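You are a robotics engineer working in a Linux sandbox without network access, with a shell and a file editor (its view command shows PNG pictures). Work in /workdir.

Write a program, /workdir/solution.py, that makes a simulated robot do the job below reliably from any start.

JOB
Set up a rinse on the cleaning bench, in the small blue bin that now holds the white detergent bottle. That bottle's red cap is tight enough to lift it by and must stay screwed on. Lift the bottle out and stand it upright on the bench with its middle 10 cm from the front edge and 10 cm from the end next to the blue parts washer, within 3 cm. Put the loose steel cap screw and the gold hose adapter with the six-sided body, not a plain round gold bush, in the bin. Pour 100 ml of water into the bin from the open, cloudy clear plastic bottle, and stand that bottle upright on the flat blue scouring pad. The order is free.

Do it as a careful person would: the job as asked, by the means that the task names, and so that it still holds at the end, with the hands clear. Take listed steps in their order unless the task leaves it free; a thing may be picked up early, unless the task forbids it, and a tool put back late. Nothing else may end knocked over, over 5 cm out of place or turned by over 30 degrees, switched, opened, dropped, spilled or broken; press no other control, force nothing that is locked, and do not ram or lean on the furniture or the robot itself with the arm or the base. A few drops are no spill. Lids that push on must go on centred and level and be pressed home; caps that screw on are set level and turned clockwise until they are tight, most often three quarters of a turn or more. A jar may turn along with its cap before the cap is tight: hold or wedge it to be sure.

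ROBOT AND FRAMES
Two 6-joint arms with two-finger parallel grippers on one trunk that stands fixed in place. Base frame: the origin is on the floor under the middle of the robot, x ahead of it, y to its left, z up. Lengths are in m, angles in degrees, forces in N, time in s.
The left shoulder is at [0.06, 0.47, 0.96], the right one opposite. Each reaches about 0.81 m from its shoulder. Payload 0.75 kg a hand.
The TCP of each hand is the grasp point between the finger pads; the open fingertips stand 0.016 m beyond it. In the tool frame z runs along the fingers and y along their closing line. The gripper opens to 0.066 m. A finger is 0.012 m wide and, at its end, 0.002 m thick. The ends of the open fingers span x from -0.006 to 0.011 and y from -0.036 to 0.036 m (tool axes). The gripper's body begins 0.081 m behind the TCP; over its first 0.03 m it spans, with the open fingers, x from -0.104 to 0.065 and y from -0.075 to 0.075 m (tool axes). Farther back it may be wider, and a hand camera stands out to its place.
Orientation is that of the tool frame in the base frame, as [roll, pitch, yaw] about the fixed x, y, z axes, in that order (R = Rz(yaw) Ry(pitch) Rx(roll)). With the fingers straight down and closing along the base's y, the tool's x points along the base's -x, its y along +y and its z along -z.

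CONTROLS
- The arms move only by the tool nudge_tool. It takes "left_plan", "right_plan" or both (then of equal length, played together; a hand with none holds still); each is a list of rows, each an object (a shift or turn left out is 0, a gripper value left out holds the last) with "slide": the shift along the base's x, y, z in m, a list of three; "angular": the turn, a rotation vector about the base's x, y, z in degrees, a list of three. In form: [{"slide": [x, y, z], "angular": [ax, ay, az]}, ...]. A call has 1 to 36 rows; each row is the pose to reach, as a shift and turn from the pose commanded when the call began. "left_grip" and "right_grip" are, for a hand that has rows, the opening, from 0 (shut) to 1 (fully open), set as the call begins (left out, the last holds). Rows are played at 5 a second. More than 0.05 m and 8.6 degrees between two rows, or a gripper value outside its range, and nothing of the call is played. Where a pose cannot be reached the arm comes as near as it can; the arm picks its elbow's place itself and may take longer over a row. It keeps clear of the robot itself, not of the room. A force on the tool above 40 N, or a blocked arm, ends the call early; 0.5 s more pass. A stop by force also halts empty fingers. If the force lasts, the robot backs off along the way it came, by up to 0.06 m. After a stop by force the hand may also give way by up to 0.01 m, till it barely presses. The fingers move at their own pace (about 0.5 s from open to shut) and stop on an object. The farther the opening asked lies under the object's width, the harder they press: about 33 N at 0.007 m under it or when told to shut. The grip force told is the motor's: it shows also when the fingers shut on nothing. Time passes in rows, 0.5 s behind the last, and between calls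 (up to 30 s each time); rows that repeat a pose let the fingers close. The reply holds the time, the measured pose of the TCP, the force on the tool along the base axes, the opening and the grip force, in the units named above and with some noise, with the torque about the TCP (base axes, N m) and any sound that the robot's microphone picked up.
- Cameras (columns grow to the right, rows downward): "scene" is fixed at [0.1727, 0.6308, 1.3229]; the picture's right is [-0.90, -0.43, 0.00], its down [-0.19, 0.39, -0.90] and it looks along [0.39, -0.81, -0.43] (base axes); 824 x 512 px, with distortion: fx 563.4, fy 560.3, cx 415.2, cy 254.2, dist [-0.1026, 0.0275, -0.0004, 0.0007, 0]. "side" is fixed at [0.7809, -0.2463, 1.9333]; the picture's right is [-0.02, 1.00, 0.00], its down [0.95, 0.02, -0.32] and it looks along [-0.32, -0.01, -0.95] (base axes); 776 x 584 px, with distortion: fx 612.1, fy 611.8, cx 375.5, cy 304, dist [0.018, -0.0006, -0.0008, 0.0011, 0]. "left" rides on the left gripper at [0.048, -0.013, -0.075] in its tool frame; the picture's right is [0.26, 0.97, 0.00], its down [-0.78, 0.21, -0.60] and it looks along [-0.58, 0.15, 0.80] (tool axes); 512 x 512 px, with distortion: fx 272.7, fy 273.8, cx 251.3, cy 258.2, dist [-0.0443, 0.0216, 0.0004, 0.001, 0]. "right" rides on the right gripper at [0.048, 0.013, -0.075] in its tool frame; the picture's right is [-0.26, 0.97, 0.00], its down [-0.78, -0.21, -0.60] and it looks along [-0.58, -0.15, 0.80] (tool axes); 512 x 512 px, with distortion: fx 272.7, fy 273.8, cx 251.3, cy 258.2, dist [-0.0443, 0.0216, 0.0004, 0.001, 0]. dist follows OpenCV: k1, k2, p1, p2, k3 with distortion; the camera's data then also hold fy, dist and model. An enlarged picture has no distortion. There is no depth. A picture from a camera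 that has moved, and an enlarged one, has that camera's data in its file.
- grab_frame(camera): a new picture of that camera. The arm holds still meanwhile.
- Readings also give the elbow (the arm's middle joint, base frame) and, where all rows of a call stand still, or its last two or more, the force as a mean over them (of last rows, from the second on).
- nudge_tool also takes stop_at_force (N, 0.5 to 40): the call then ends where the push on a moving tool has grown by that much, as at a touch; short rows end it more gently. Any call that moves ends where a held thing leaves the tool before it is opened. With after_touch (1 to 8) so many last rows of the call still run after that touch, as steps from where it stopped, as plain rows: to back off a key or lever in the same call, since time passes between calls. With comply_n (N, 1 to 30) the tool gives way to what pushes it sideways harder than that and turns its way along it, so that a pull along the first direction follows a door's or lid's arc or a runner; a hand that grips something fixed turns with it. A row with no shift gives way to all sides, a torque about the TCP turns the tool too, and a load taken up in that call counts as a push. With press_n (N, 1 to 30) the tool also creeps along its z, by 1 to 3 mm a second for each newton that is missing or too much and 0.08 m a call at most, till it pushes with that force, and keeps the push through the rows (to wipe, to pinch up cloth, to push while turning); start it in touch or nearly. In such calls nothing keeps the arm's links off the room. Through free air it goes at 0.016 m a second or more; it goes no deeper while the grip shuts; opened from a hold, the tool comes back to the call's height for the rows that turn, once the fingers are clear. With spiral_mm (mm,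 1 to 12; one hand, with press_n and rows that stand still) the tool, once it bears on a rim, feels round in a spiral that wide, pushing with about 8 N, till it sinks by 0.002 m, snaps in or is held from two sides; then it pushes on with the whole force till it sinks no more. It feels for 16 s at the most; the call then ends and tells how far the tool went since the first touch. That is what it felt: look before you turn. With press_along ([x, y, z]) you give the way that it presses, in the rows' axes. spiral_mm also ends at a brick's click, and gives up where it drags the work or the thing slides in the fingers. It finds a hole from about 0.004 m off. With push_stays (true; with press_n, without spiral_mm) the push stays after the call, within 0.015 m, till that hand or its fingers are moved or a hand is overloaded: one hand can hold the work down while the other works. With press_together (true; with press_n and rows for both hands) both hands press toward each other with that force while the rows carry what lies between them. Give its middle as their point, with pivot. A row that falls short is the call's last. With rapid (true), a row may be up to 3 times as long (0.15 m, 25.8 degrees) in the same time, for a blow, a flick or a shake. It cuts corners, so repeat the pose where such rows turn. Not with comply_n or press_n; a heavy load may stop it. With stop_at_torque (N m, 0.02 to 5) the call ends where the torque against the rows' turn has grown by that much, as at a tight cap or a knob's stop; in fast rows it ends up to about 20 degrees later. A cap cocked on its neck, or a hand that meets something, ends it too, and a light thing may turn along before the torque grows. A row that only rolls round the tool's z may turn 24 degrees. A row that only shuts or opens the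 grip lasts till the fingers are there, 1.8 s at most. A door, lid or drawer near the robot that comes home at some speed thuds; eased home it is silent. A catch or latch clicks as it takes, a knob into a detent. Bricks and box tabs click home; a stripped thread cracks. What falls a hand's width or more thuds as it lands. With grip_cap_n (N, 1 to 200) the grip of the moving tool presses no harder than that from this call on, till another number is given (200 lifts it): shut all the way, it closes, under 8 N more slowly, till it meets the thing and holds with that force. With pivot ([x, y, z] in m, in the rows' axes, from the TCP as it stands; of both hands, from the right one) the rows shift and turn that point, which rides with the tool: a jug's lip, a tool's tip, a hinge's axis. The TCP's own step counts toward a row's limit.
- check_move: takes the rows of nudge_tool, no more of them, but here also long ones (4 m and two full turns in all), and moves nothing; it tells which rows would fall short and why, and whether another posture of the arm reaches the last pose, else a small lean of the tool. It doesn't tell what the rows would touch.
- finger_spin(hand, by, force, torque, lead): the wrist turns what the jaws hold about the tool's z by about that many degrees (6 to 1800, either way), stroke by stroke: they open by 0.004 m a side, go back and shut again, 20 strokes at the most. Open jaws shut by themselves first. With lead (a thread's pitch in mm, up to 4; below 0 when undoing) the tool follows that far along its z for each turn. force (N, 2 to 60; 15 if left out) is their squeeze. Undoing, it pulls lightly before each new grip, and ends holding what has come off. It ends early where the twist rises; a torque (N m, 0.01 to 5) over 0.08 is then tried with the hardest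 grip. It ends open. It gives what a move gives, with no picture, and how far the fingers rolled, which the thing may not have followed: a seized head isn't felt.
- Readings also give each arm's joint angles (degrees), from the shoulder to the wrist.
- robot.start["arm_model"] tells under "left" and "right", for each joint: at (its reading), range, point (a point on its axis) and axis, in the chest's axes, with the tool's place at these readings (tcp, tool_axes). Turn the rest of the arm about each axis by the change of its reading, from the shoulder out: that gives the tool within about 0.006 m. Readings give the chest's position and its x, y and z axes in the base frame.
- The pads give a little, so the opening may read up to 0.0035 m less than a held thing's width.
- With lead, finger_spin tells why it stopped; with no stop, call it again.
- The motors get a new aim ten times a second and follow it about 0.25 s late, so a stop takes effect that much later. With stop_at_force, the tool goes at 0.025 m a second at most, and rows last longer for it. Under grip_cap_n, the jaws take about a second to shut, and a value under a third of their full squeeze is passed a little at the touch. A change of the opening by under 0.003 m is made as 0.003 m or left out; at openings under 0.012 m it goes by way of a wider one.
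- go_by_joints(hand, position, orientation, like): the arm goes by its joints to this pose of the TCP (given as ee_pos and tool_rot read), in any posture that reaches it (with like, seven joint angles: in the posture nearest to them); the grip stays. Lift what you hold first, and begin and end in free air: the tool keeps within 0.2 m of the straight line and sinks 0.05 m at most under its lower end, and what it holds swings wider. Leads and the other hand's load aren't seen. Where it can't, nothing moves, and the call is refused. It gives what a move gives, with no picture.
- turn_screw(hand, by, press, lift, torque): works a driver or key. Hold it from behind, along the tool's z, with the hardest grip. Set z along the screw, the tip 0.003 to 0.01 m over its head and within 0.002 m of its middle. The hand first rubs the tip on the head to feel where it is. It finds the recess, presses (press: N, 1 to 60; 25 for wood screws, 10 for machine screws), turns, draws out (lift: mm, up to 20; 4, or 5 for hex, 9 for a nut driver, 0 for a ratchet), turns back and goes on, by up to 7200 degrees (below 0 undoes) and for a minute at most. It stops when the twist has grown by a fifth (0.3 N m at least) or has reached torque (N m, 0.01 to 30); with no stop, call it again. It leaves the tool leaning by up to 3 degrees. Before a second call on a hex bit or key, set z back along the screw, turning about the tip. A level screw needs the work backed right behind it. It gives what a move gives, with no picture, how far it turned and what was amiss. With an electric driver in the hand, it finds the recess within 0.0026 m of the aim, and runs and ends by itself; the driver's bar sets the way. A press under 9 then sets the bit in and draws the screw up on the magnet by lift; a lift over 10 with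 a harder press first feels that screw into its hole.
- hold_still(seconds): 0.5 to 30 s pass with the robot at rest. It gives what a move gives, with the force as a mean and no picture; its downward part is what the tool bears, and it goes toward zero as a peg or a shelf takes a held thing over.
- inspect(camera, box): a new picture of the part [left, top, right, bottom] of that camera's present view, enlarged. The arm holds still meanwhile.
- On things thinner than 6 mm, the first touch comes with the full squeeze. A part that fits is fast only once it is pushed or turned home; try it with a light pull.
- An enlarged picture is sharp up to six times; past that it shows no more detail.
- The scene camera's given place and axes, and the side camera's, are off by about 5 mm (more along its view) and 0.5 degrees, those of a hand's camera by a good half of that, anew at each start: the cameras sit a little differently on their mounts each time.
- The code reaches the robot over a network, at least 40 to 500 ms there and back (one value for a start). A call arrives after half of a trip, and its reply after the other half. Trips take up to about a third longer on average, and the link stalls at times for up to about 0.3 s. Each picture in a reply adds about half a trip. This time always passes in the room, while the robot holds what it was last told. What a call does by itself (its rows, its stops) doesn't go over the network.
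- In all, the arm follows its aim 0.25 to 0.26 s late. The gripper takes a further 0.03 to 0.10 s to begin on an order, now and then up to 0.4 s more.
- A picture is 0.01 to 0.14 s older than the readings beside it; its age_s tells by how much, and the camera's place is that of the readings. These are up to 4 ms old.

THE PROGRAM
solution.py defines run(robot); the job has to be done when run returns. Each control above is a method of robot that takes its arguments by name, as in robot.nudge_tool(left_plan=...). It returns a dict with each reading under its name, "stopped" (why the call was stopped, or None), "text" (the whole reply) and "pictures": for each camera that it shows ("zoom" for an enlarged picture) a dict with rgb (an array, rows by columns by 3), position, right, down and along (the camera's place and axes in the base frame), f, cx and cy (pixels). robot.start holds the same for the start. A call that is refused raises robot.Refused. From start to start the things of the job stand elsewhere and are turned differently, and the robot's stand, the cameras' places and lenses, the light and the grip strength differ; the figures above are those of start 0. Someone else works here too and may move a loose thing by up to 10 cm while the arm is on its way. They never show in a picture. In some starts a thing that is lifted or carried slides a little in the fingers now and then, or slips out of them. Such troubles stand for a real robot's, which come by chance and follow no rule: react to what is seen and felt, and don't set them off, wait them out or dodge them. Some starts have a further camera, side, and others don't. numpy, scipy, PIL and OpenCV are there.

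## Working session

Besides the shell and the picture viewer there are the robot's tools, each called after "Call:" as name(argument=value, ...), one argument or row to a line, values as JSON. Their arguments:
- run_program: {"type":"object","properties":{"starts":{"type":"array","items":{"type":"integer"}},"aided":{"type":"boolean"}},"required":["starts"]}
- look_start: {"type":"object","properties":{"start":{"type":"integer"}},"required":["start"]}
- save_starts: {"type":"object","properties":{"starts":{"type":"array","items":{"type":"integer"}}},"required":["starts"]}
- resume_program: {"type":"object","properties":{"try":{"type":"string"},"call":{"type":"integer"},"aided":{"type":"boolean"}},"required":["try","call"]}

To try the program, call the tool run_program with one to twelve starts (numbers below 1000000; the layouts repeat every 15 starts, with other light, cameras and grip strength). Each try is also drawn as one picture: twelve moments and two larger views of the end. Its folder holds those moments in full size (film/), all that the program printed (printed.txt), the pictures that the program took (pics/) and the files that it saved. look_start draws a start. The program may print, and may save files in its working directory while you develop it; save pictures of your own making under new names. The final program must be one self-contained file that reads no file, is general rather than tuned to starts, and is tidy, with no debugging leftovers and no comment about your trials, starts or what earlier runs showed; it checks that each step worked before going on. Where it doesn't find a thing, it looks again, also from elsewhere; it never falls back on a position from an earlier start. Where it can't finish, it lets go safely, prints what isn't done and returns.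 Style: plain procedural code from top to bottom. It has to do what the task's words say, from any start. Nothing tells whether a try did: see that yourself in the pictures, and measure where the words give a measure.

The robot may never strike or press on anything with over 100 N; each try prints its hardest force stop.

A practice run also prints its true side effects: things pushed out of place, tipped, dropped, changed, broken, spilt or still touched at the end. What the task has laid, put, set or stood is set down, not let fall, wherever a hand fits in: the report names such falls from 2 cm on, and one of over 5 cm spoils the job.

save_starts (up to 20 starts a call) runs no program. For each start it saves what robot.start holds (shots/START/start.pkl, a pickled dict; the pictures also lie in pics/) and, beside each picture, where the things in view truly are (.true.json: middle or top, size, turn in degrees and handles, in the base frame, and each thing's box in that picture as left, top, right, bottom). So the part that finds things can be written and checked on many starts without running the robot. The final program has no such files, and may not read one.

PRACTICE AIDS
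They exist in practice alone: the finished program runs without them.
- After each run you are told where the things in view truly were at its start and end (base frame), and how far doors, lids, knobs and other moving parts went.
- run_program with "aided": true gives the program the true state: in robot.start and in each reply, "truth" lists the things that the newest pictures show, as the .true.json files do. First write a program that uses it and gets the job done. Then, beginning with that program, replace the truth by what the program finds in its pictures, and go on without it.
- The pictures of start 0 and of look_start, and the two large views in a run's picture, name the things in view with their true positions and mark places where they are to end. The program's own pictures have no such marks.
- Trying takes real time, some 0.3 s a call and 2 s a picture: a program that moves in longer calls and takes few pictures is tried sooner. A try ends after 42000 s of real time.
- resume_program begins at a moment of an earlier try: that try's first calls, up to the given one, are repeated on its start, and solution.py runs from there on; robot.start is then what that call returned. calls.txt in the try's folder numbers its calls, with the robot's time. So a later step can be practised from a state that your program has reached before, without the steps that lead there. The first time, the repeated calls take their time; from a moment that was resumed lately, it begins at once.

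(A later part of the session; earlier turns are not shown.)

Call:
run_program(
  starts=[3],
  aided=true,
)

```text
start 3: the program ran to its end; ended at 43 s after 40 calls; force stops 0; side effects: none; picture: runs/006_start3/film.png
truly, at the start (base frame, m): detergent bottle middle [0.5, -0.109, 0.918], turned 90.0 degrees; cleaning bench top top [0.46, 0.05, 0.82], turned -90.0 degrees; hose adapter middle [0.314, 0.105, 0.839], turned -53.0 degrees; parts bin middle [0.5, -0.109, 0.85], turned 90.0 degrees; kit screw middle [0.35, -0.076, 0.829], turned 76.0 degrees; catch bottle middle [0.46, 0.021, 0.891], turned 90.0 degrees; scouring pad middle [0.571, 0.138, 0.825], turned -10.0 degrees; detergent bottle cap middle [0.5, -0.109, 1.021], turned 90.0 degrees; ultrasonic bath power switch middle [0.357, -0.25, 0.88], turned to -0.0 degrees (shut 0.0, open 90.0); ultrasonic bath time dial middle [0.357, -0.34, 0.88], turned to -0.0 degrees (shut 0.0, open 120.0); ultrasonic bath start button middle [0.36, -0.41, 0.868], slid to -0.0 (shut 0.0, open 0.004)
truly, at the end (base frame, m): detergent bottle middle [0.5, -0.109, 0.918], turned 90.0 degrees; cleaning bench top top [0.46, 0.05, 0.82], turned -90.0 degrees; hose adapter middle [0.314, 0.105, 0.839], turned -53.0 degrees; parts bin middle [0.5, -0.109, 0.85], turned 90.0 degrees; kit screw middle [0.35, -0.076, 0.829], turned 76.0 degrees; catch bottle middle [0.46, 0.021, 0.891], turned 90.0 degrees; scouring pad middle [0.571, 0.138, 0.825], turned -10.0 degrees; detergent bottle cap middle [0.5, -0.109, 1.021], turned 90.0 degrees; ultrasonic bath time dial middle [0.357, -0.34, 0.88], turned to -0.0 degrees (shut 0.0, open 120.0); ultrasonic bath start button middle [0.36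, -0.41, 0.868], slid to -0.0 (shut 0.0, open 0.004); ultrasonic bath power switch middle [0.357, -0.25, 0.88], turned to -0.0 degrees (shut 0.0, open 90.0); oily valve block middle [0.71, -0.003, 0.845], turned -95.0 degrees; oily valve block middle [0.711, 0.107, 0.845], turned -94.0 degrees; drying oven power switch middle [0.477, -0.62, 0.882], turned to -0.0 degrees (shut 0.0, open 90.0); drying oven door middle [0.48, -0.773, 1.09], turned to 0.0 degrees (shut 0.0, open 105.0); cleaning bench clean rag drawer middle [0.448, -0.3, 0.696], slid to -0.0 (shut 0.0, open 0.336)
truly, parts that move: ultrasonic bath power switch turns from 0 (shut) to 90 (open) degrees: -0 at the start, -0 to -0 on the way, -0 at the end; ultrasonic bath time dial turns from 0 (shut) to 120 (open) degrees: -0 at the start, -0 to -0 on the way, -0 at the end; ultrasonic bath start button slides from 0 (shut) to 4 (open) mm: -0 at the start, -0 to -0 on the way, -0 at the end; drying oven power switch turns from 0 (shut) to 90 (open) degrees: -0 at the start, -0 to -0 on the way, -0 at the end; drying oven door turns from 0 (shut) to 105 (open) degrees: 0 at the start, 0 to 0 on the way, 0 at the end; drying oven time dial turns from 0 (shut) to 120 (open) degrees: -0 at the start, -0 to -0 on the way, -0 at the end; cleaning bench clean rag drawer slides from 0 (shut) to 336 (open) mm: -0 at the start, -0 to -0 on the way, -0 at the end
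 -0.  2.] [0.7 0.3 0.8] q [ 14 -23   0  97   1  86  -1] F [-10.  -2.  -9.] 0.066 0.0 []
l [0.086 0.171 1.15 ] err [1. 3. 3.] [ 0.1  0.9 -0. ] q [ 84 -22   0  97   1  86  -1] F [ -0.  10. -10.] 0.066 0.0 []
l [0.247 0.262 1.12 ] err [-3.  2.  3.] [-0.7  0.5 -0.2] q [ 47 -18   0  97   1  96  -1] F [ -7.   8. -12.] 0.066 0.0 []
l [0.286 0.244 1.17 ] err [ 0. -4.  1.] [ 0.2  1.2 -0.6] q [ 45 -23   0  96   1  78  -1] F [ 6. -6.  9.] 0.066 0.0 []
l [0.357 0.173 1.12 ] err [-2.  3.  1.] [-0.   0.9 -0.7] q [ 44 -10   0  97   2  59  -2] F [-7.  6. -6.] 0.066 0.1 []
l [0.086 0.171 1.15 ] err [ 0. -0. -0.] [ 0.4  0.8 -0.1] q [ 84 -22   0  97   1  86  -1] F [ -1.   5. -12.] 0.066 0.1 []
r [ 0.315 -0.215  1.17 ] err [-3. -6.  2.] [0.4 0.9 0.1] q [ 44 -14   0  87   1  83  -1] F [ -8.  -8. -10.] 0.066 0.0 []
r [ 0.318 -0.101  1.12 ] err [ 0. -4.  2.] [ 0.1  0.7 -0.2] q [54  5  0 74  1 81 -1] F [ -8. -12. -10.] 0.066 0.0 []
r [ 0.378 -0.152  1.1  ] err [-3. -1.  1.] [0.7 0.6 0.4] q [45 11  0 68  1 91  0] F [-12. -13. -11.] 0.066 0.0 []
r [ 0.447 -0.153  1.17 ] err [-2. -1. -7.] [-0.2  1.5  0.4] q [39 12  0 60  1 80  0] F [ -9.  -6. -10.] 0.066 0.1 []
r [ 0.391 -0.159  1.121] err [ 3.  1. -7.] [-0.9  1.2  0.3] q [ 52 -11   0 110 -40  31  48] F [10. 12.  4.] 0.066 0.0 []
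r [ 0.436 -0.138  1.081] err [-3. -3. -1.] [-0.1  0.4  0.8] q [ 49  -3   0 109 -49  24  58] F [-10. -10.  -2.] 0.066 0.0 []
r [ 0.473 -0.121  1.056] err [-3. -4. -2.] [-0.2  0.5  0.6] q [ 47   5   0 104 -54  22  63] F [-10. -11.  -0.] 0.066 0.0 []
r [ 0.408 -0.185  1.17 ] err [-1. -1. -2.] [0.3 0.6 0.5] q [39  0  0 74  1 76 -1] F [-10.  -7. -11.] 0.066 0.1 []
r [ 0.35  -0.392  1.15 ] err [6. 1. 0.] [0.8 0.7 0.4] q [ 14 -21   0  96   1  85  -1] F [11.  3.  8.] 0.066 0.0 []
l [0.237 0.089 1.12 ] err [-1.  1.  5.] [-0.2  0.7 -0.8] q [ 64 -13   0 101   2  52  -2] F [-1.  0.  6.] 0.066 0.2 []
joints [ 80.  13.   0. 102.  96. -65. -69.]
l [0.322 0.045 1.06 ] err [ 0. -2. -2.] [-0.3  0.3 -0.1] q [ 80  13   0 102  96 -65 -69] F [ 3. -2.  5.] 0.066 0.1 []
l [0.322 0.045 0.96 ] err [ 1.  1. -3.] [0.4 0.8 0.1] q [ 80  30   0 110  75 -77 -39] F [ 1. -4.  4.] 0.066 0.0 []
l [0.369 0.063 0.96 ] err [ -1.  -0. -18.] [2.  0.8 0.5] q [ 69  27   0 121  50 -66 -26] F [  3. -12. -10.] 0.066 0.1 []
l [0.391 0.033 0.96 ] err [ 1.  3. -6.] [ 1.   0.8 -0.4] q [ 71  34   0 104  68 -70 -40] F [-3. 14.  5.] 0.066 0.1 []
l [0.416 0.029 0.96 ] err [-1.  4. -7.] [0.9 0.8 0.1] q [ 69  35   0 100  67 -68 -41] F [-6. 13.  4.] 0.066 0.1 []
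```

Call:
run_program(
  starts=[1,7,41,18,11],
  aided=true,
)

```text
start 1: the program ran to its end; ended at 47 s after 40 calls; force stops 0; side effects: none; picture: runs/007_start1/film.png
truly, at the start (base frame, m): detergent bottle middle [0.634, -0.08, 0.918], turned 90.0 degrees; cleaning bench top top [0.51, 0.05, 0.82], turned -90.0 degrees; hose adapter middle [0.426, -0.047, 0.839], turned -86.0 degrees; parts bin middle [0.634, -0.08, 0.85], turned 90.0 degrees; kit screw middle [0.514, -0.03, 0.829], turned -40.0 degrees; catch bottle middle [0.581, 0.096, 0.891], turned -85.0 degrees; scouring pad middle [0.714, 0.14, 0.825], turned 180.0 degrees; ultrasonic bath power switch middle [0.407, -0.25, 0.88], turned to -0.0 degrees (shut 0.0, open 90.0); ultrasonic bath time dial middle [0.407, -0.34, 0.88], turned to -0.0 degrees (shut 0.0, open 120.0); detergent bottle cap middle [0.634, -0.08, 1.021], turned 90.0 degrees; ultrasonic bath start button middle [0.409, -0.41, 0.868], slid to -0.0 (shut 0.0, open 0.004)
truly, at the end (base frame, m): detergent bottle middle [0.634, -0.08, 0.918], turned 90.0 degrees; cleaning bench top top [0.51, 0.05, 0.82], turned -90.0 degrees; hose adapter middle [0.426, -0.047, 0.839], turned -86.0 degrees; parts bin middle [0.634, -0.08, 0.85], turned 90.0 degrees; kit screw middle [0.514, -0.03, 0.829], turned -40.0 degrees; catch bottle middle [0.581, 0.096, 0.891], turned -85.0 degrees; scouring pad middle [0.714, 0.14, 0.825], turned 180.0 degrees; detergent bottle cap middle [0.634, -0.08, 1.021], turned 90.0 degrees; ultrasonic bath time dial middle [0.407, -0.34, 0.88], turned to -0.0 degrees (shut 0.0, open 120.0); ultrasonic bath start button middle [0.409, -0.41, 0.868], slid to -0.0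 (shut 0.0, open 0.004); ultrasonic bath power switch middle [0.407, -0.25, 0.88], turned to -0.0 degrees (shut 0.0, open 90.0); oily valve block middle [0.845, 0.136, 0.845], turned -94.0 degrees; oily valve block middle [0.845, 0.026, 0.845], turned -95.0 degrees; drying oven power switch middle [0.527, -0.62, 0.882], turned to -0.0 degrees (shut 0.0, open 90.0); drying oven door middle [0.53, -0.773, 1.09], turned to 0.0 degrees (shut 0.0, open 105.0)
truly, parts that move: ultrasonic bath power switch turns from 0 (shut) to 90 (open) degrees: -0 at the start, -0 to -0 on the way, -0 at the end; ultrasonic bath time dial turns from 0 (shut) to 120 (open) degrees: -0 at the start, -0 to -0 on the way, -0 at the end; ultrasonic bath start button slides from 0 (shut) to 4 (open) mm: -0 at the start, -0 to -0 on the way, -0 at the end; drying oven door turns from 0 (shut) to 105 (open) degrees: 0 at the start, 0 to 0 on the way, 0 at the end; cleaning bench clean rag drawer slides from 0 (shut) to 336 (open) mm: -0 at the start, -0 to -0 on the way, -0 at the end; drying oven power switch turns from 0 (shut) to 90 (open) degrees: -0 at the start, -0 to -0 on the way, -0 at the end
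2  1.15 ] err [-3. -1.  5.] [0.9 0.8 0.7] q [ 14 -22   0  96   2  87  -1] F [-10.  -2. -11.] 0.066 0.0 []
l [0.086 0.171 1.15 ] err [4. 1. 1.] [0.4 1.1 0.1] q [ 83 -22   0  97   2  86  -1] F [ 0.  4. -4.] 0.066 0.1 []
l [0.247 0.262 1.12 ] err [-2.  1.  5.] [-0.6  0.8 -0.4] q [ 48 -17   0  96   1  97  -1] F [ -7.   7. -12.] 0.066 0.1 []
l [0.286 0.244 1.17 ] err [ 2. -2.  1.] [ 0.2  1.5 -0.5] q [ 44 -23   0  96   2  78  -1] F [ 8. -8. 11.] 0.066 0.0 []
l [0.357 0.173 1.12 ] err [1. 6. 1.] [ 0.2  1.1 -0.5] q [ 44 -10   0  96   2  60  -2] F [-9.  9. -8.] 0.066 0.0 []
l [0.086 0.171 1.15 ] err [ 2. -1. -1.] [0.9 1.1 0. ] q [ 84 -21   0  96   1  86  -1] F [  0.   3. -10.] 0.066 0.1 []
r [ 0.315 -0.215  1.17 ] err [-2. -4.  4.] [0.2 1.  0.3] q [ 44 -14   0  86   1  83  -1] F [ -8.  -9. -10.] 0.066 0.1 []
r [ 0.318 -0.101  1.12 ] err [-4. -4.  3.] [0.2 1.  0. ] q [55  4  0 74  1 81  0] F [ -9. -13. -11.] 0.066 0.0 []
r [ 0.378 -0.152  1.1  ] err [-5. -1.  3.] [0.7 0.8 0.4] q [45 11  0 68  1 91  0] F [-14. -13. -12.] 0.066 0.0 []
r [ 0.474 -0.189  1.17 ] err [-2.  0.  0.] [0.3 1.1 0.5] q [34 12  0 58  1 81  0] F [-16.  -9. -13.] 0.066 0.0 []
r [ 0.521 -0.119  1.121] err [-0. -2.  4.] [0.4 0.4 0.5] q [ 43  10   0  83 -33  33  40] F [1. 1. 7.] 0.066 0.1 []
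r [ 0.568 -0.103  1.081] err [-2. -2. -4.] [-0.2  1.   1. ] q [ 41  21   0  77 -34  29  41] F [-12. -11.  -2.] 0.066 0.0 []
r [ 0.606 -0.09   1.056] err [-4. -0. -4.] [-0.2  0.9  1.1] q [ 40  30   0  68 -34  30  40] F [-16. -15.  -5.] 0.066 0.1 []
r [ 0.432 -0.217  1.17 ] err [  5.   3. -11.] [-0.4  1.9  0.4] q [34  2  0 73  1 77 -1] F [-1.  1. -9.] 0.066 0.1 []
r [ 0.35  -0.392  1.15 ] err [5. 2. 3.] [0.9 0.6 0.6] q [ 14 -21   0  95   1  86  -1] F [10.  4.  8.] 0.066 0.1 []
l [0.237 0.089 1.12 ] err [-4.  1.  5.] [-0.1  0.7 -1. ] q [ 65 -13   0 100   2  53  -1] F [-0.  1.  5.] 0.066 0.1 []
joints [ 59.   8.   0. 109.  85. -47. -67.]
l [0.443 0.12  1.06 ] err [-1. -2. -1.] [-0.2  0.2 -0.5] q [ 59   9   0 108  85 -46 -67] F [ 2. -1.  4.] 0.066 0.0 []
l [0.443 0.12  0.96 ] err [ 1. -1. -1.] [-0.   0.9  0.2] q [ 59  27   0 116  56 -66 -30] F [ 3. -3.  5.] 0.066 0.1 []
l [0.49  0.138 0.96 ] err [ -0.  -1. -13.] [1.  0.8 0.3] q [ 45  26   0 120  24 -58 -14] F [ 6. -7. -4.] 0.066 0.0 []
l [0.512 0.108 0.96 ] err [-1.  2. -8.] [ 1.   1.  -0.4] q [ 52  33   0 106  50 -59 -32] F [-8. 12.  5.] 0.066 0.0 []
l [0.537 0.104 0.96 ] err [-5.  0. -8.] [0.7 0.9 0. ] q [ 50  35   0 101  50 -57 -33] F [-10.  11.   4.] 0.066 0.1 []

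start 7: the program ran to its end; ended at 52 s after 40 calls; force stops 0; side effects: none; picture: runs/007_start7/film.png
truly, at the start (base frame, m): detergent bottle middle [0.46, -0.08, 0.918], turned 90.0 degrees; cleaning bench top top [0.46, 0.05, 0.82], turned -90.0 degrees; hose adapter middle [0.32, 0.108, 0.839], turned 121.0 degrees; parts bin middle [0.46, -0.08, 0.85], turned 90.0 degrees; kit screw middle [0.311, -0.056, 0.829], turned 164.0 degrees; catch bottle middle [0.42, 0.05, 0.891], turned 90.0 degrees; scouring pad middle [0.556, 0.081, 0.825], turned -76.0 degrees; detergent bottle cap middle [0.46, -0.08, 1.021], turned 90.0 degrees; ultrasonic bath power switch middle [0.357, -0.25, 0.88], turned to -0.0 degrees (shut 0.0, open 90.0)
truly, at the end (base frame, m): detergent bottle middle [0.46, -0.08, 0.918], turned 90.0 degrees; cleaning bench top top [0.46, 0.05, 0.82], turned -90.0 degrees; hose adapter middle [0.32, 0.108, 0.839], turned 121.0 degrees; parts bin middle [0.46, -0.08, 0.85], turned 90.0 degrees; kit screw middle [0.311, -0.056, 0.829], turned 164.0 degrees; catch bottle middle [0.42, 0.05, 0.891], turned 90.0 degrees; scouring pad middle [0.556, 0.081, 0.825], turned -76.0 degrees; detergent bottle cap middle [0.46, -0.08, 1.021], turned 90.0 degrees; ultrasonic bath time dial middle [0.357, -0.34, 0.88], turned to -0.0 degrees (shut 0.0, open 120.0); ultrasonic bath start button middle [0.36, -0.41, 0.868], slid to -0.0 (shut 0.0, open 0.004); ultrasonic bath power switch middle [0.357, -0.25, 0.88], turned to -0.0 degrees (shut 0.0, open 90.0); oily valve block middle [0.67, 0.026, 0.845], turned -95.0 degrees; oily valve block middle [0.67, 0.136, 0.845], turned -94.0 degrees; drying oven power switch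 middle [0.477, -0.62, 0.882], turned to -0.0 degrees (shut 0.0, open 90.0); drying oven door middle [0.48, -0.773, 1.09], turned to 0.0 degrees (shut 0.0, open 105.0)
truly, parts that move: ultrasonic bath power switch turns from 0 (shut) to 90 (open) degrees: -0 at the start, -0 to -0 on the way, -0 at the end; drying oven power switch turns from 0 (shut) to 90 (open) degrees: -0 at the start, -0 to -0 on the way, -0 at the end; drying oven door turns from 0 (shut) to 105 (open) degrees: 0 at the start, 0 to 0 on the way, 0 at the end; ultrasonic bath time dial turns from 0 (shut) to 120 (open) degrees: -0 at the start, -0 to -0 on the way, -0 at the end; ultrasonic bath start button slides from 0 (shut) to 4 (open) mm: -0 at the start, -0 to -0 on the way, -0 at the end; cleaning bench clean rag drawer slides from 0 (shut) to 336 (open) mm: -0 at the start, -0 to -0 on the way, -0 at the end
1.15 ] err [-3.  0.  0.] [0.7 0.8 0.7] q [ 14 -22   0  97   1  86  -1] F [-9. -1. -8.] 0.066 0.0 []
l [0.086 0.171 1.15 ] err [1. 3. 2.] [0.4 1.  0.1] q [ 84 -22   0  97   1  86  -1] F [ 1.  8. -8.] 0.066 0.2 []
l [0.247 0.262 1.12 ] err [-3.  1.  4.] [-1.   0.7 -0.5] q [ 47 -18   0  97   1  96  -1] F [ -8.   7. -10.] 0.066 0.1 []
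l [0.286 0.244 1.17 ] err [ 1. -1. -1.] [ 0.3  1.8 -0.5] q [ 44 -23   0  96   2  78  -1] F [ 6. -9.  9.] 0.066 0.1 []
l [0.357 0.173 1.12 ] err [-1.  5.  1.] [-0.3  1.1 -0.5] q [ 44 -11   0  97   2  60  -2] F [-10.   8.  -7.] 0.066 0.0 []
l [0.086 0.171 1.15 ] err [ 2.  1. -1.] [0.7 1.1 0. ] q [ 84 -22   0  97   1  86  -1] F [  0.   4. -10.] 0.066 0.0 []
r [ 0.315 -0.215  1.17 ] err [-2. -6.  2.] [0.2 1.1 0. ] q [ 44 -14   0  87   1  83  -1] F [-7. -6. -8.] 0.066 0.0 []
r [ 0.318 -0.101  1.12 ] err [-2. -3.  0.] [-0.   1.   0.1] q [55  5  0 75  1 81  0] F [ -9. -12.  -9.] 0.066 0.1 []
r [ 0.378 -0.152  1.1  ] err [-2. -1.  2.] [0.6 1.  0.3] q [44 12  0 67  1 91 -1] F [-11. -11. -10.] 0.066 0.1 []
r [ 0.418 -0.121  1.17 ] err [-0. -1. -1.] [-0.2  1.3  0.4] q [44 12  0 58  1 81 -1] F [-12. -10. -11.] 0.066 0.1 []
r [ 0.355 -0.139  1.121] err [ 3.  1. -6.] [-0.9  1.5  0.5] q [ 56 -13   0 112 -39  31  47] F [ 8. 11.  4.] 0.066 0.1 []
r [ 0.399 -0.114  1.081] err [-5. -3. -0.] [-0.1  0.6  0.8] q [ 54  -5   0 111 -49  25  58] F [-8. -8. -2.] 0.066 0.1 []
r [ 0.434 -0.095  1.056] err [-4. -3. -1.] [-0.1  0.8  1.1] q [ 52   3   0 106 -53  22  62] F [-8. -9. -1.] 0.066 0.1 []
r [ 0.382 -0.156  1.17 ] err [-2.  0.  2.] [0.8 0.6 0.5] q [44  0  0 73  1 76 -1] F [-10.  -8. -10.] 0.066 0.0 []
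r [ 0.35  -0.392  1.15 ] err [3. 1. 1.] [0.9 0.8 0.6] q [ 14 -21   0  96   1  86  -1] F [10.  4.  7.] 0.066 0.1 []
l [0.237 0.089 1.12 ] err [-3.  2.  8.] [-0.4  0.7 -0.8] q [ 64 -13   0 100   2  53  -2] F [ 0. -2.  6.] 0.066 0.0 []
joints [ 85.   7.   0. 110.  97. -70. -66.]
l [0.282 0.074 1.06 ] err [ 1. -1. -0.] [-0.2  0.4 -0.1] q [ 85   7   0 110  97 -69 -66] F [ 2. -2.  5.] 0.066 0.1 []
l [0.282 0.074 0.96 ] err [ 1.  0. -2.] [-0.1  0.8  0.2] q [ 86  26   0 118  79 -81 -35] F [ 1. -3.  4.] 0.066 0.0 []
l [0.329 0.092 0.96 ] err [ -1.  -1. -15.] [1.7 0.6 0.5] q [ 74  22   0 130  53 -71 -23] F [  2. -11. -11.] 0.066 0.0 []
l [0.351 0.062 0.96 ] err [ 1.  4. -6.] [ 0.6  0.4 -0.2] q [ 76  29   0 113  70 -75 -36] F [-2. 12.  5.] 0.066 0.1 []
l [0.376 0.058 0.96 ] err [-3.  4. -5.] [0.8 0.4 0.3] q [ 73  30   0 111  69 -73 -37] F [-5. 12.  5.] 0.066 0.0 []

start 41: the program ran to its end; ended at 44 s after 40 calls; force stops 0; side effects: none; picture: runs/007_start41/film.png
truly, at the start (base frame, m): detergent bottle middle [0.5, -0.17, 0.918], turned 90.0 degrees; cleaning bench top top [0.46, 0.0, 0.82], turned -90.0 degrees; hose adapter middle [0.356, 0.009, 0.839], turned 123.0 degrees; parts bin middle [0.5, -0.17, 0.85], turned 90.0 degrees; kit screw middle [0.363, -0.069, 0.829], turned 122.0 degrees; catch bottle middle [0.482, 0.027, 0.891], turned -96.0 degrees; scouring pad middle [0.591, 0.061, 0.825], turned -92.0 degrees; detergent bottle cap middle [0.5, -0.17, 1.021], turned 90.0 degrees; ultrasonic bath power switch middle [0.357, -0.3, 0.88], turned to -0.0 degrees (shut 0.0, open 90.0); ultrasonic bath time dial middle [0.357, -0.39, 0.88], turned to -0.0 degrees (shut 0.0, open 120.0); ultrasonic bath start button middle [0.36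, -0.46, 0.868], slid to -0.0 (shut 0.0, open 0.004)
truly, at the end (base frame, m): detergent bottle middle [0.5, -0.17, 0.918], turned 90.0 degrees; cleaning bench top top [0.46, 0.0, 0.82], turned -90.0 degrees; hose adapter middle [0.356, 0.009, 0.839], turned 123.0 degrees; parts bin middle [0.5, -0.17, 0.85], turned 90.0 degrees; kit screw middle [0.363, -0.069, 0.829], turned 122.0 degrees; catch bottle middle [0.482, 0.027, 0.891], turned -96.0 degrees; scouring pad middle [0.591, 0.061, 0.825], turned -92.0 degrees; detergent bottle cap middle [0.5, -0.17, 1.021], turned 90.0 degrees; ultrasonic bath time dial middle [0.357, -0.39, 0.88], turned to -0.0 degrees (shut 0.0, open 120.0); ultrasonic bath power switch middle [0.357, -0.3, 0.88], turned to -0.0 degrees (shut 0.0, open 90.0); ultrasonic bath start button middle [0.36, -0.46, 0.868], slid to -0.0 (shut 0.0, open 0.004); oily valve block middle [0.711, 0.046, 0.845], turned -94.0 degrees; oily valve block middle [0.71, -0.064, 0.845], turned -95.0 degrees; drying oven power switch middle [0.477, -0.67, 0.882], turned to -0.0 degrees (shut 0.0, open 90.0); oily bearing cover middle [0.85, 0.01, 0.836], turned -90.0 degrees
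truly, parts that move: ultrasonic bath power switch turns from 0 (shut) to 90 (open) degrees: -0 at the start, -0 to -0 on the way, -0 at the end; ultrasonic bath time dial turns from 0 (shut) to 120 (open) degrees: -0 at the start, -0 to -0 on the way, -0 at the end; ultrasonic bath start button slides from 0 (shut) to 4 (open) mm: -0 at the start, -0 to -0 on the way, -0 at the end; drying oven power switch turns from 0 (shut) to 90 (open) degrees: -0 at the start, -0 to -0 on the way, -0 at the end; cleaning bench clean rag drawer slides from 0 (shut) to 336 (open) mm: -0 at the start, -0 to -0 on the way, -0 at the end
 err [-6. -0. -0.] [0.6 0.5 0.7] q [ 14 -23   0  98   1  86  -1] F [-10.  -2. -11.] 0.066 0.1 []
l [0.086 0.171 1.15 ] err [1. 4. 3.] [ 0.5  1.1 -0.3] q [ 84 -22   0  97   1  86  -1] F [-0. 10. -9.] 0.066 0.0 []
l [0.247 0.262 1.12 ] err [-3.  1.  4.] [-0.9  0.8 -0.4] q [ 47 -18   0  96   1  96  -1] F [ -8.   7. -11.] 0.066 0.0 []
l [0.286 0.244 1.17 ] err [ 2. -1.  0.] [ 0.2  1.6 -0.6] q [ 44 -23   0  96   2  78  -2] F [ 7. -9.  9.] 0.066 0.1 []
l [0.357 0.173 1.12 ] err [-3.  3.  4.] [-0.3  1.1 -0.6] q [ 44 -11   0  96   2  60  -1] F [-6.  8. -3.] 0.066 0.1 []
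l [0.086 0.171 1.15 ] err [2. 0. 0.] [ 0.7  1.1 -0.3] q [ 84 -22   0  97   2  86  -1] F [  0.   2. -11.] 0.066 0.1 []
r [ 0.315 -0.215  1.17 ] err [-3. -5.  0.] [ 0.2  0.9 -0.1] q [ 44 -14   0  87   1  82  -1] F [ -7.  -9. -11.] 0.066 0.1 []
r [ 0.318 -0.101  1.12 ] err [-2. -4. -0.] [0.4 0.9 0.1] q [54  5  0 75  1 80 -1] F [ -9. -14. -10.] 0.066 0.0 []
r [ 0.378 -0.152  1.1  ] err [-4. -1.  1.] [0.5 0.6 0.3] q [45 11  0 68  1 91  0] F [-16. -14. -12.] 0.066 0.1 []
r [ 0.473 -0.188  1.17 ] err [-3. -2. -3.] [0.2 1.3 0.5] q [34 11  0 60  1 80 -1] F [-16.  -9. -13.] 0.066 0.0 []
r [ 0.387 -0.21   1.121] err [ 3. -0. -4.] [-0.3  1.2  0.4] q [ 48 -19   0 117 -41  32  49] F [11. 11.  5.] 0.066 0.0 []
r [ 0.434 -0.193  1.081] err [-7. -2.  0.] [-0.2  0.3  0.7] q [ 45 -10   0 116 -52  25  61] F [-11.  -9.  -4.] 0.066 0.1 []
r [ 0.472 -0.18   1.056] err [-7. -4. -1.] [-0.2  0.6  0.7] q [ 43  -2   0 112 -58  22  68] F [-12.  -9.  -2.] 0.066 0.1 []
r [ 0.432 -0.216  1.17 ] err [-3. -1. -0.] [0.4 0.2 0.3] q [34  0  0 74  1 76  0] F [-14.  -8. -12.] 0.066 0.1 []
r [ 0.35  -0.392  1.15 ] err [3. 2. 1.] [0.6 0.7 0.8] q [ 14 -21   0  96   1  86  -1] F [11.  3.  9.] 0.066 0.0 []
l [0.237 0.089 1.12 ] err [-3.  3.  9.] [-0.4  0.8 -0.9] q [ 65 -13   0 100   2  53  -2] F [-1. -2.  8.] 0.066 0.0 []
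joints [ 76.  13.   0. 102.  94. -63. -69.]
l [0.344 0.051 1.06 ] err [ 0. -0. -3.] [ 0.   0.4 -0.1] q [ 76  13   0 102  95 -62 -69] F [2. 2. 4.] 0.066 0.1 []
l [0.344 0.051 0.96 ] err [ 2.  2. -3.] [-0.   0.8  0.1] q [ 77  30   0 110  72 -75 -38] F [ 3. -4.  4.] 0.066 0.1 []
l [0.391 0.069 0.96 ] err [ -1.  -0. -20.] [1.9 0.7 0.4] q [ 65  28   0 120  46 -65 -24] F [  4. -12. -11.] 0.066 0.0 []
l [0.413 0.039 0.96 ] err [ 0.  3. -8.] [ 0.8  0.9 -0.2] q [ 68  34   0 103  66 -68 -39] F [-4. 15.  5.] 0.066 0.0 []
l [0.438 0.035 0.96 ] err [-3.  3. -7.] [0.5 0.5 0.1] q [ 66  36   0  99  65 -66 -40] F [-8. 14.  4.] 0.066 0.1 []

start 18: the program ran to its end; ended at 46 s after 40 calls; force stops 0; side effects: none; picture: runs/007_start18/film.png
truly, at the start (base frame, m): detergent bottle middle [0.5, -0.109, 0.918], turned 90.0 degrees; cleaning bench top top [0.46, 0.05, 0.82], turned -90.0 degrees; hose adapter middle [0.314, 0.105, 0.839], turned -53.0 degrees; parts bin middle [0.5, -0.109, 0.85], turned 90.0 degrees; kit screw middle [0.35, -0.076, 0.829], turned 76.0 degrees; catch bottle middle [0.46, 0.021, 0.891], turned 90.0 degrees; scouring pad middle [0.571, 0.138, 0.825], turned -10.0 degrees; drying oven door middle [0.48, -0.773, 1.09], turned to 0.0 degrees (shut 0.0, open 105.0); drying oven time dial middle [0.477, -0.72, 0.882], turned to -0.0 degrees (shut 0.0, open 120.0); drying oven power switch middle [0.477, -0.62, 0.882], turned to -0.0 degrees (shut 0.0, open 90.0); drying oven start button middle [0.479, -0.855, 0.868], slid to -0.0 (shut 0.0, open 0.004); detergent bottle cap middle [0.5, -0.109, 1.021], turned 90.0 degrees; ultrasonic bath power switch middle [0.357, -0.25, 0.88], turned to -0.0 degrees (shut 0.0, open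 90.0); ultrasonic bath time dial middle [0.357, -0.34, 0.88], turned to -0.0 degrees (shut 0.0, open 120.0)
truly, at the end (base frame, m): detergent bottle middle [0.5, -0.109, 0.918], turned 90.0 degrees; cleaning bench top top [0.46, 0.05, 0.82], turned -90.0 degrees; hose adapter middle [0.314, 0.105, 0.839], turned -53.0 degrees; parts bin middle [0.5, -0.109, 0.85], turned 90.0 degrees; kit screw middle [0.35, -0.076, 0.829], turned 76.0 degrees; catch bottle middle [0.46, 0.021, 0.891], turned 90.0 degrees; scouring pad middle [0.571, 0.138, 0.825], turned -10.0 degrees; detergent bottle cap middle [0.5, -0.109, 1.021], turned 90.0 degrees; ultrasonic bath time dial middle [0.357, -0.34, 0.88], turned to -0.0 degrees (shut 0.0, open 120.0); ultrasonic bath start button middle [0.359, -0.41, 0.868], slid to -0.0 (shut 0.0, open 0.004); ultrasonic bath power switch middle [0.357, -0.25, 0.88], turned to -0.0 degrees (shut 0.0, open 90.0); oily valve block middle [0.71, -0.003, 0.845], turned -95.0 degrees; oily valve block middle [0.711, 0.107, 0.845], turned -94.0 degrees; drying oven power switch middle [0.477, -0.62, 0.882], turned to -0.0 degrees (shut 0.0, open 90.0); drying oven door middle [0.48, -0.773, 1.09], turned to 0.0 degrees (shut 0.0, open 105.0); cleaning bench clean rag drawer middle [0.448, -0.3, 0.696], slid to -0.0 (shut 0.0, open 0.336)
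truly, parts that move: drying oven door turns from 0 (shut) to 105 (open) degrees: 0 at the start, 0 to 0 on the way, 0 at the end; drying oven time dial turns from 0 (shut) to 120 (open) degrees: -0 at the start, -0 to -0 on the way, -0 at the end; drying oven power switch turns from 0 (shut) to 90 (open) degrees: -0 at the start, -0 to -0 on the way, -0 at the end; drying oven start button slides from 0 (shut) to 4 (open) mm: -0 at the start, -0 to -0 on the way, -0 at the end; ultrasonic bath power switch turns from 0 (shut) to 90 (open) degrees: -0 at the start, -0 to -0 on the way, -0 at the end; ultrasonic bath time dial turns from 0 (shut) to 120 (open) degrees: -0 at the start, -0 to -0 on the way, -0 at the end; ultrasonic bath start button slides from 0 (shut) to 4 (open) mm: -0 at the start, -0 to -0 on the way, -0 at the end; cleaning bench clean rag drawer slides from 0 (shut) to 336 (open) mm: -0 at the start, -0 to -0 on the way, -0 at the end
.  -0.6] q [ 16 -23   0  97  -1  86   1] F [-6. -3. -6.] 0.0661 0.0 []
l [0.086 0.171 1.15 ] err [-0.  5.  4.] [0. 1. 0.] q [ 84 -23   0  97   1  86   0] F [ 0.  5. -3.] 0.0661 0.2 []
l [0.247 0.262 1.12 ] err [-3.  1.  4.] [-0.6  0.8 -0.4] q [ 48 -18   0  96   1  96  -1] F [ -8.   6. -11.] 0.0661 0.0 []
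l [0.286 0.244 1.17 ] err [ 1. -2.  1.] [ 0.1  1.5 -0.6] q [ 44 -23   0  96   2  78  -1] F [ 7. -9. 11.] 0.0661 0.0 []
l [0.357 0.173 1.12 ] err [-2.  3.  3.] [ 0.2  1.4 -0.5] q [ 44 -10   0  96   2  60  -1] F [-10.   7.  -7.] 0.0661 0.1 []
l [0.086 0.171 1.15 ] err [ 2.  0. -1.] [0.4 0.9 0.1] q [ 84 -22   0  97   1  86  -1] F [  0.   6. -11.] 0.0661 0.1 []
r [ 0.315 -0.215  1.17 ] err [-2. -3. -1.] [-0.8 -0.1 -0.7] q [ 45 -14   0  87  -1  82   1] F [-8. -8. -8.] 0.0661 0.1 []
r [ 0.318 -0.101  1.12 ] err [-1. -3. -0.] [-0.4 -0.6 -0.5] q [55  5  0 75 -1 80  1] F [ -8. -12. -11.] 0.0661 0.0 []
r [ 0.378 -0.152  1.1  ] err [-2.  1.  0.] [-0.3 -0.6  0.1] q [46 12  0 68 -1 90  0] F [-12. -12. -11.] 0.0661 0.1 []
r [ 0.447 -0.153  1.17 ] err [-1.  2. -6.] [-1.2  0.5 -0.2] q [40 12  0 59 -1 80  0] F [-10.  -6.  -8.] 0.0661 0.1 []
r [ 0.391 -0.159  1.121] err [ 4.  2. -8.] [-1.3  0.6 -0.9] q [ 52 -11   0 110 -44  32  52] F [10. 12.  4.] 0.0661 0.0 []
r [ 0.436 -0.138  1.081] err [-5. -2. -2.] [-0.8 -0.2 -0.5] q [ 50  -2   0 108 -53  26  62] F [-9. -9. -2.] 0.0661 0.0 []
r [ 0.473 -0.121  1.056] err [-4. -1. -3.] [-0.8 -0.1 -0.8] q [ 48   6   0 103 -58  24  67] F [-10. -10.  -1.] 0.0661 0.0 []
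r [ 0.408 -0.185  1.17 ] err [ 0.  2. -4.] [-0.9 -0.3 -0.5] q [40  1  0 74 -1 76  1] F [-9. -6. -9.] 0.0661 0.0 []
r [ 0.35  -0.392  1.15 ] err [4. 2. 0.] [-0.8 -0.1  0.1] q [ 16 -21   0  96  -1  85   0] F [10.  4.  7.] 0.0661 0.0 []
l [0.237 0.089 1.12 ] err [-2.  2.  5.] [-0.2  0.7 -0.9] q [ 64 -13   0 101   2  53  -2] F [-0. -1.  8.] 0.0661 0.1 []
joints [ 80.  13.   0. 102.  96. -65. -69.]
l [0.322 0.045 1.06 ] err [ 1. -1. -2.] [-0.3  0.4 -0.1] q [ 79  13   0 102  96 -65 -69] F [ 3. -0.  4.] 0.0661 0.1 []
l [0.322 0.045 0.96 ] err [ 2.  1. -2.] [0.2 0.9 0.1] q [ 80  30   0 110  75 -77 -39] F [ 2. -4.  4.] 0.0661 0.0 []
l [0.369 0.063 0.96 ] err [  0.   0. -18.] [1.9 0.8 0.4] q [ 68  27   0 121  49 -66 -25] F [  4. -13. -10.] 0.0661 0.2 []
l [0.391 0.033 0.96 ] err [-0.  4. -8.] [ 1.1  0.6 -0.5] q [ 71  34   0 104  68 -70 -40] F [-3. 14.  4.] 0.0661 0.1 []
l [0.416 0.029 0.96 ] err [-2.  5. -8.] [0.7 0.7 0.2] q [ 69  35   0 100  67 -68 -41] F [-7. 12.  4.] 0.0661 0.0 []

start 11: the program ran to its end; ended at 47 s after 40 calls; force stops 0; side effects: none; picture: runs/007_start11/film.png
truly, at the start (base frame, m): detergent bottle middle [0.5, -0.17, 0.918], turned 90.0 degrees; cleaning bench top top [0.46, 0.0, 0.82], turned -90.0 degrees; hose adapter middle [0.356, 0.009, 0.839], turned 123.0 degrees; parts bin middle [0.5, -0.17, 0.85], turned 90.0 degrees; kit screw middle [0.363, -0.069, 0.829], turned 122.0 degrees; catch bottle middle [0.482, 0.027, 0.891], turned -96.0 degrees; scouring pad middle [0.591, 0.061, 0.825], turned -92.0 degrees; detergent bottle cap middle [0.5, -0.17, 1.021], turned 90.0 degrees; ultrasonic bath power switch middle [0.357, -0.3, 0.88], turned to -0.0 degrees (shut 0.0, open 90.0); ultrasonic bath time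 dial middle [0.357, -0.39, 0.88], turned to -0.0 degrees (shut 0.0, open 120.0); ultrasonic bath start button middle [0.359, -0.46, 0.868], slid to -0.0 (shut 0.0, open 0.004); cleaning bench clean rag drawer middle [0.448, -0.35, 0.696], slid to -0.0 (shut 0.0, open 0.336)
truly, at the end (base frame, m): detergent bottle middle [0.5, -0.17, 0.918], turned 90.0 degrees; cleaning bench top top [0.46, 0.0, 0.82], turned -90.0 degrees; hose adapter middle [0.356, 0.009, 0.839], turned 123.0 degrees; parts bin middle [0.5, -0.17, 0.85], turned 90.0 degrees; kit screw middle [0.363, -0.069, 0.829], turned 122.0 degrees; catch bottle middle [0.482, 0.027, 0.891], turned -96.0 degrees; scouring pad middle [0.591, 0.061, 0.825], turned -92.0 degrees; detergent bottle cap middle [0.5, -0.17, 1.021], turned 90.0 degrees; ultrasonic bath time dial middle [0.357, -0.39, 0.88], turned to -0.0 degrees (shut 0.0, open 120.0); ultrasonic bath power switch middle [0.357, -0.3, 0.88], turned to -0.0 degrees (shut 0.0, open 90.0); ultrasonic bath start button middle [0.359, -0.46, 0.868], slid to -0.0 (shut 0.0, open 0.004); oily valve block middle [0.711, 0.046, 0.845], turned -94.0 degrees; oily valve block middle [0.71, -0.064, 0.845], turned -95.0 degrees; drying oven power switch middle [0.477, -0.67, 0.882], turned to -0.0 degrees (shut 0.0, open 90.0); oily bearing cover middle [0.85, 0.01, 0.836], turned -90.0 degrees
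truly, parts that move: ultrasonic bath power switch turns from 0 (shut) to 90 (open) degrees: -0 at the start, -0 to -0 on the way, -0 at the end; ultrasonic bath time dial turns from 0 (shut) to 120 (open) degrees: -0 at the start, -0 to -0 on the way, -0 at the end; ultrasonic bath start button slides from 0 (shut) to 4 (open) mm: -0 at the start, -0 to -0 on the way, -0 at the end; cleaning bench clean rag drawer slides from 0 (shut) to 336 (open) mm: -0 at the start, -0 to -0 on the way, -0 at the end; drying oven power switch turns from 0 (shut) to 90 (open) degrees: -0 at the start, -0 to -0 on the way, -0 at the end
0.6 0.6] q [ 14 -22   0  97   1  86  -1] F [-11.  -3. -11.] 0.0659 0.0 []
l [0.086 0.171 1.15 ] err [2. 4. 2.] [ 0.3  1.2 -0. ] q [ 84 -22   0  97   2  86  -1] F [ -1.   9. -10.] 0.0659 0.1 []
l [0.247 0.262 1.12 ] err [-3.  1.  5.] [-0.7  0.8 -0.6] q [ 48 -18   0  96   1  97  -1] F [ -8.   7. -12.] 0.0659 0.1 []
l [0.286 0.244 1.17 ] err [ 1. -3.  1.] [ 0.2  1.5 -0.7] q [ 44 -23   0  96   1  78  -1] F [ 7. -9. 10.] 0.0659 0.0 []
l [0.357 0.173 1.12 ] err [-3.  4.  1.] [-0.2  1.2 -0.5] q [ 44 -11   0  97   2  60  -2] F [-6.  7. -4.] 0.0659 0.2 []
l [0.086 0.171 1.15 ] err [ 1.  1. -1.] [ 0.8  1.2 -0.4] q [ 84 -22   0  97   2  86  -1] F [ 2.  2. -9.] 0.0659 0.0 []
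r [ 0.315 -0.215  1.17 ] err [-1. -6.  1.] [ 0.2  0.8 -0.2] q [ 44 -14   0  87   1  82  -1] F [ -8.  -8. -12.] 0.0659 0.1 []
r [ 0.318 -0.101  1.12 ] err [-1. -4. -0.] [0.2 1.1 0.1] q [54  5  0 75  1 81 -1] F [-10. -14. -12.] 0.0659 0.1 []
r [ 0.378 -0.152  1.1  ] err [-2. -1.  1.] [0.6 0.8 0.3] q [45 12  0 68  1 91  0] F [-14. -13. -12.] 0.0659 0.1 []
r [ 0.473 -0.188  1.17 ] err [-2.  2. -1.] [-0.1  1.2  0.8] q [34 12  0 58  1 81 -1] F [-17. -11. -14.] 0.0659 0.1 []
r [ 0.387 -0.21   1.121] err [ 4.  1. -4.] [-0.5  1.1  0.1] q [ 48 -18   0 116 -41  32  50] F [10. 10.  6.] 0.0659 0.1 []
r [ 0.434 -0.193  1.081] err [-4. -3. -2.] [-0.   0.5  0.7] q [ 45 -10   0 116 -51  25  61] F [-11.  -8.  -4.] 0.0659 0.1 []
r [ 0.472 -0.18   1.056] err [-4. -3. -3.] [-0.3  0.4  1. ] q [ 42  -1   0 112 -59  22  68] F [-12.  -9.  -2.] 0.0659 0.0 []
r [ 0.432 -0.216  1.17 ] err [-2.  0. -0.] [0.6 0.4 0.3] q [34  0  0 74  1 76  0] F [-13.  -8. -14.] 0.0659 0.1 []
r [ 0.35  -0.392  1.15 ] err [4. 4. 0.] [0.8 0.5 0.7] q [ 15 -21   0  96   1  85  -1] F [12.  3. 10.] 0.0659 0.0 []
l [0.237 0.089 1.12 ] err [-2.  3.  5.] [ 0.   0.9 -0.8] q [ 64 -13   0 100   2  53  -2] F [-3.  4.  1.] 0.0659 0.1 []
joints [ 76.  13.   0. 102.  94. -63. -69.]
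l [0.344 0.051 1.06 ] err [ 1.  0. -3.] [0.2 0.5 0.1] q [ 76  13   0 102  95 -62 -69] F [1. 4. 3.] 0.0659 0.1 []
l [0.344 0.051 0.96 ] err [ 1.  2. -3.] [-0.   0.9  0.1] q [ 77  30   0 110  73 -75 -38] F [ 2. -4.  4.] 0.0659 0.1 []
l [0.391 0.069 0.96 ] err [ -0.   1. -20.] [2.1 0.9 0.3] q [ 65  27   0 120  46 -64 -24] F [  4. -12. -11.] 0.0659 0.0 []
l [0.413 0.039 0.96 ] err [-0.  4. -8.] [ 0.9  0.8 -0.3] q [ 68  34   0 103  66 -68 -39] F [-4. 15.  6.] 0.0659 0.1 []
l [0.438 0.035 0.96 ] err [-3.  5. -7.] [0.8 0.8 0.4] q [ 66  36   0  99  65 -66 -40] F [-8. 14.  5.] 0.0659 0.1 []
```

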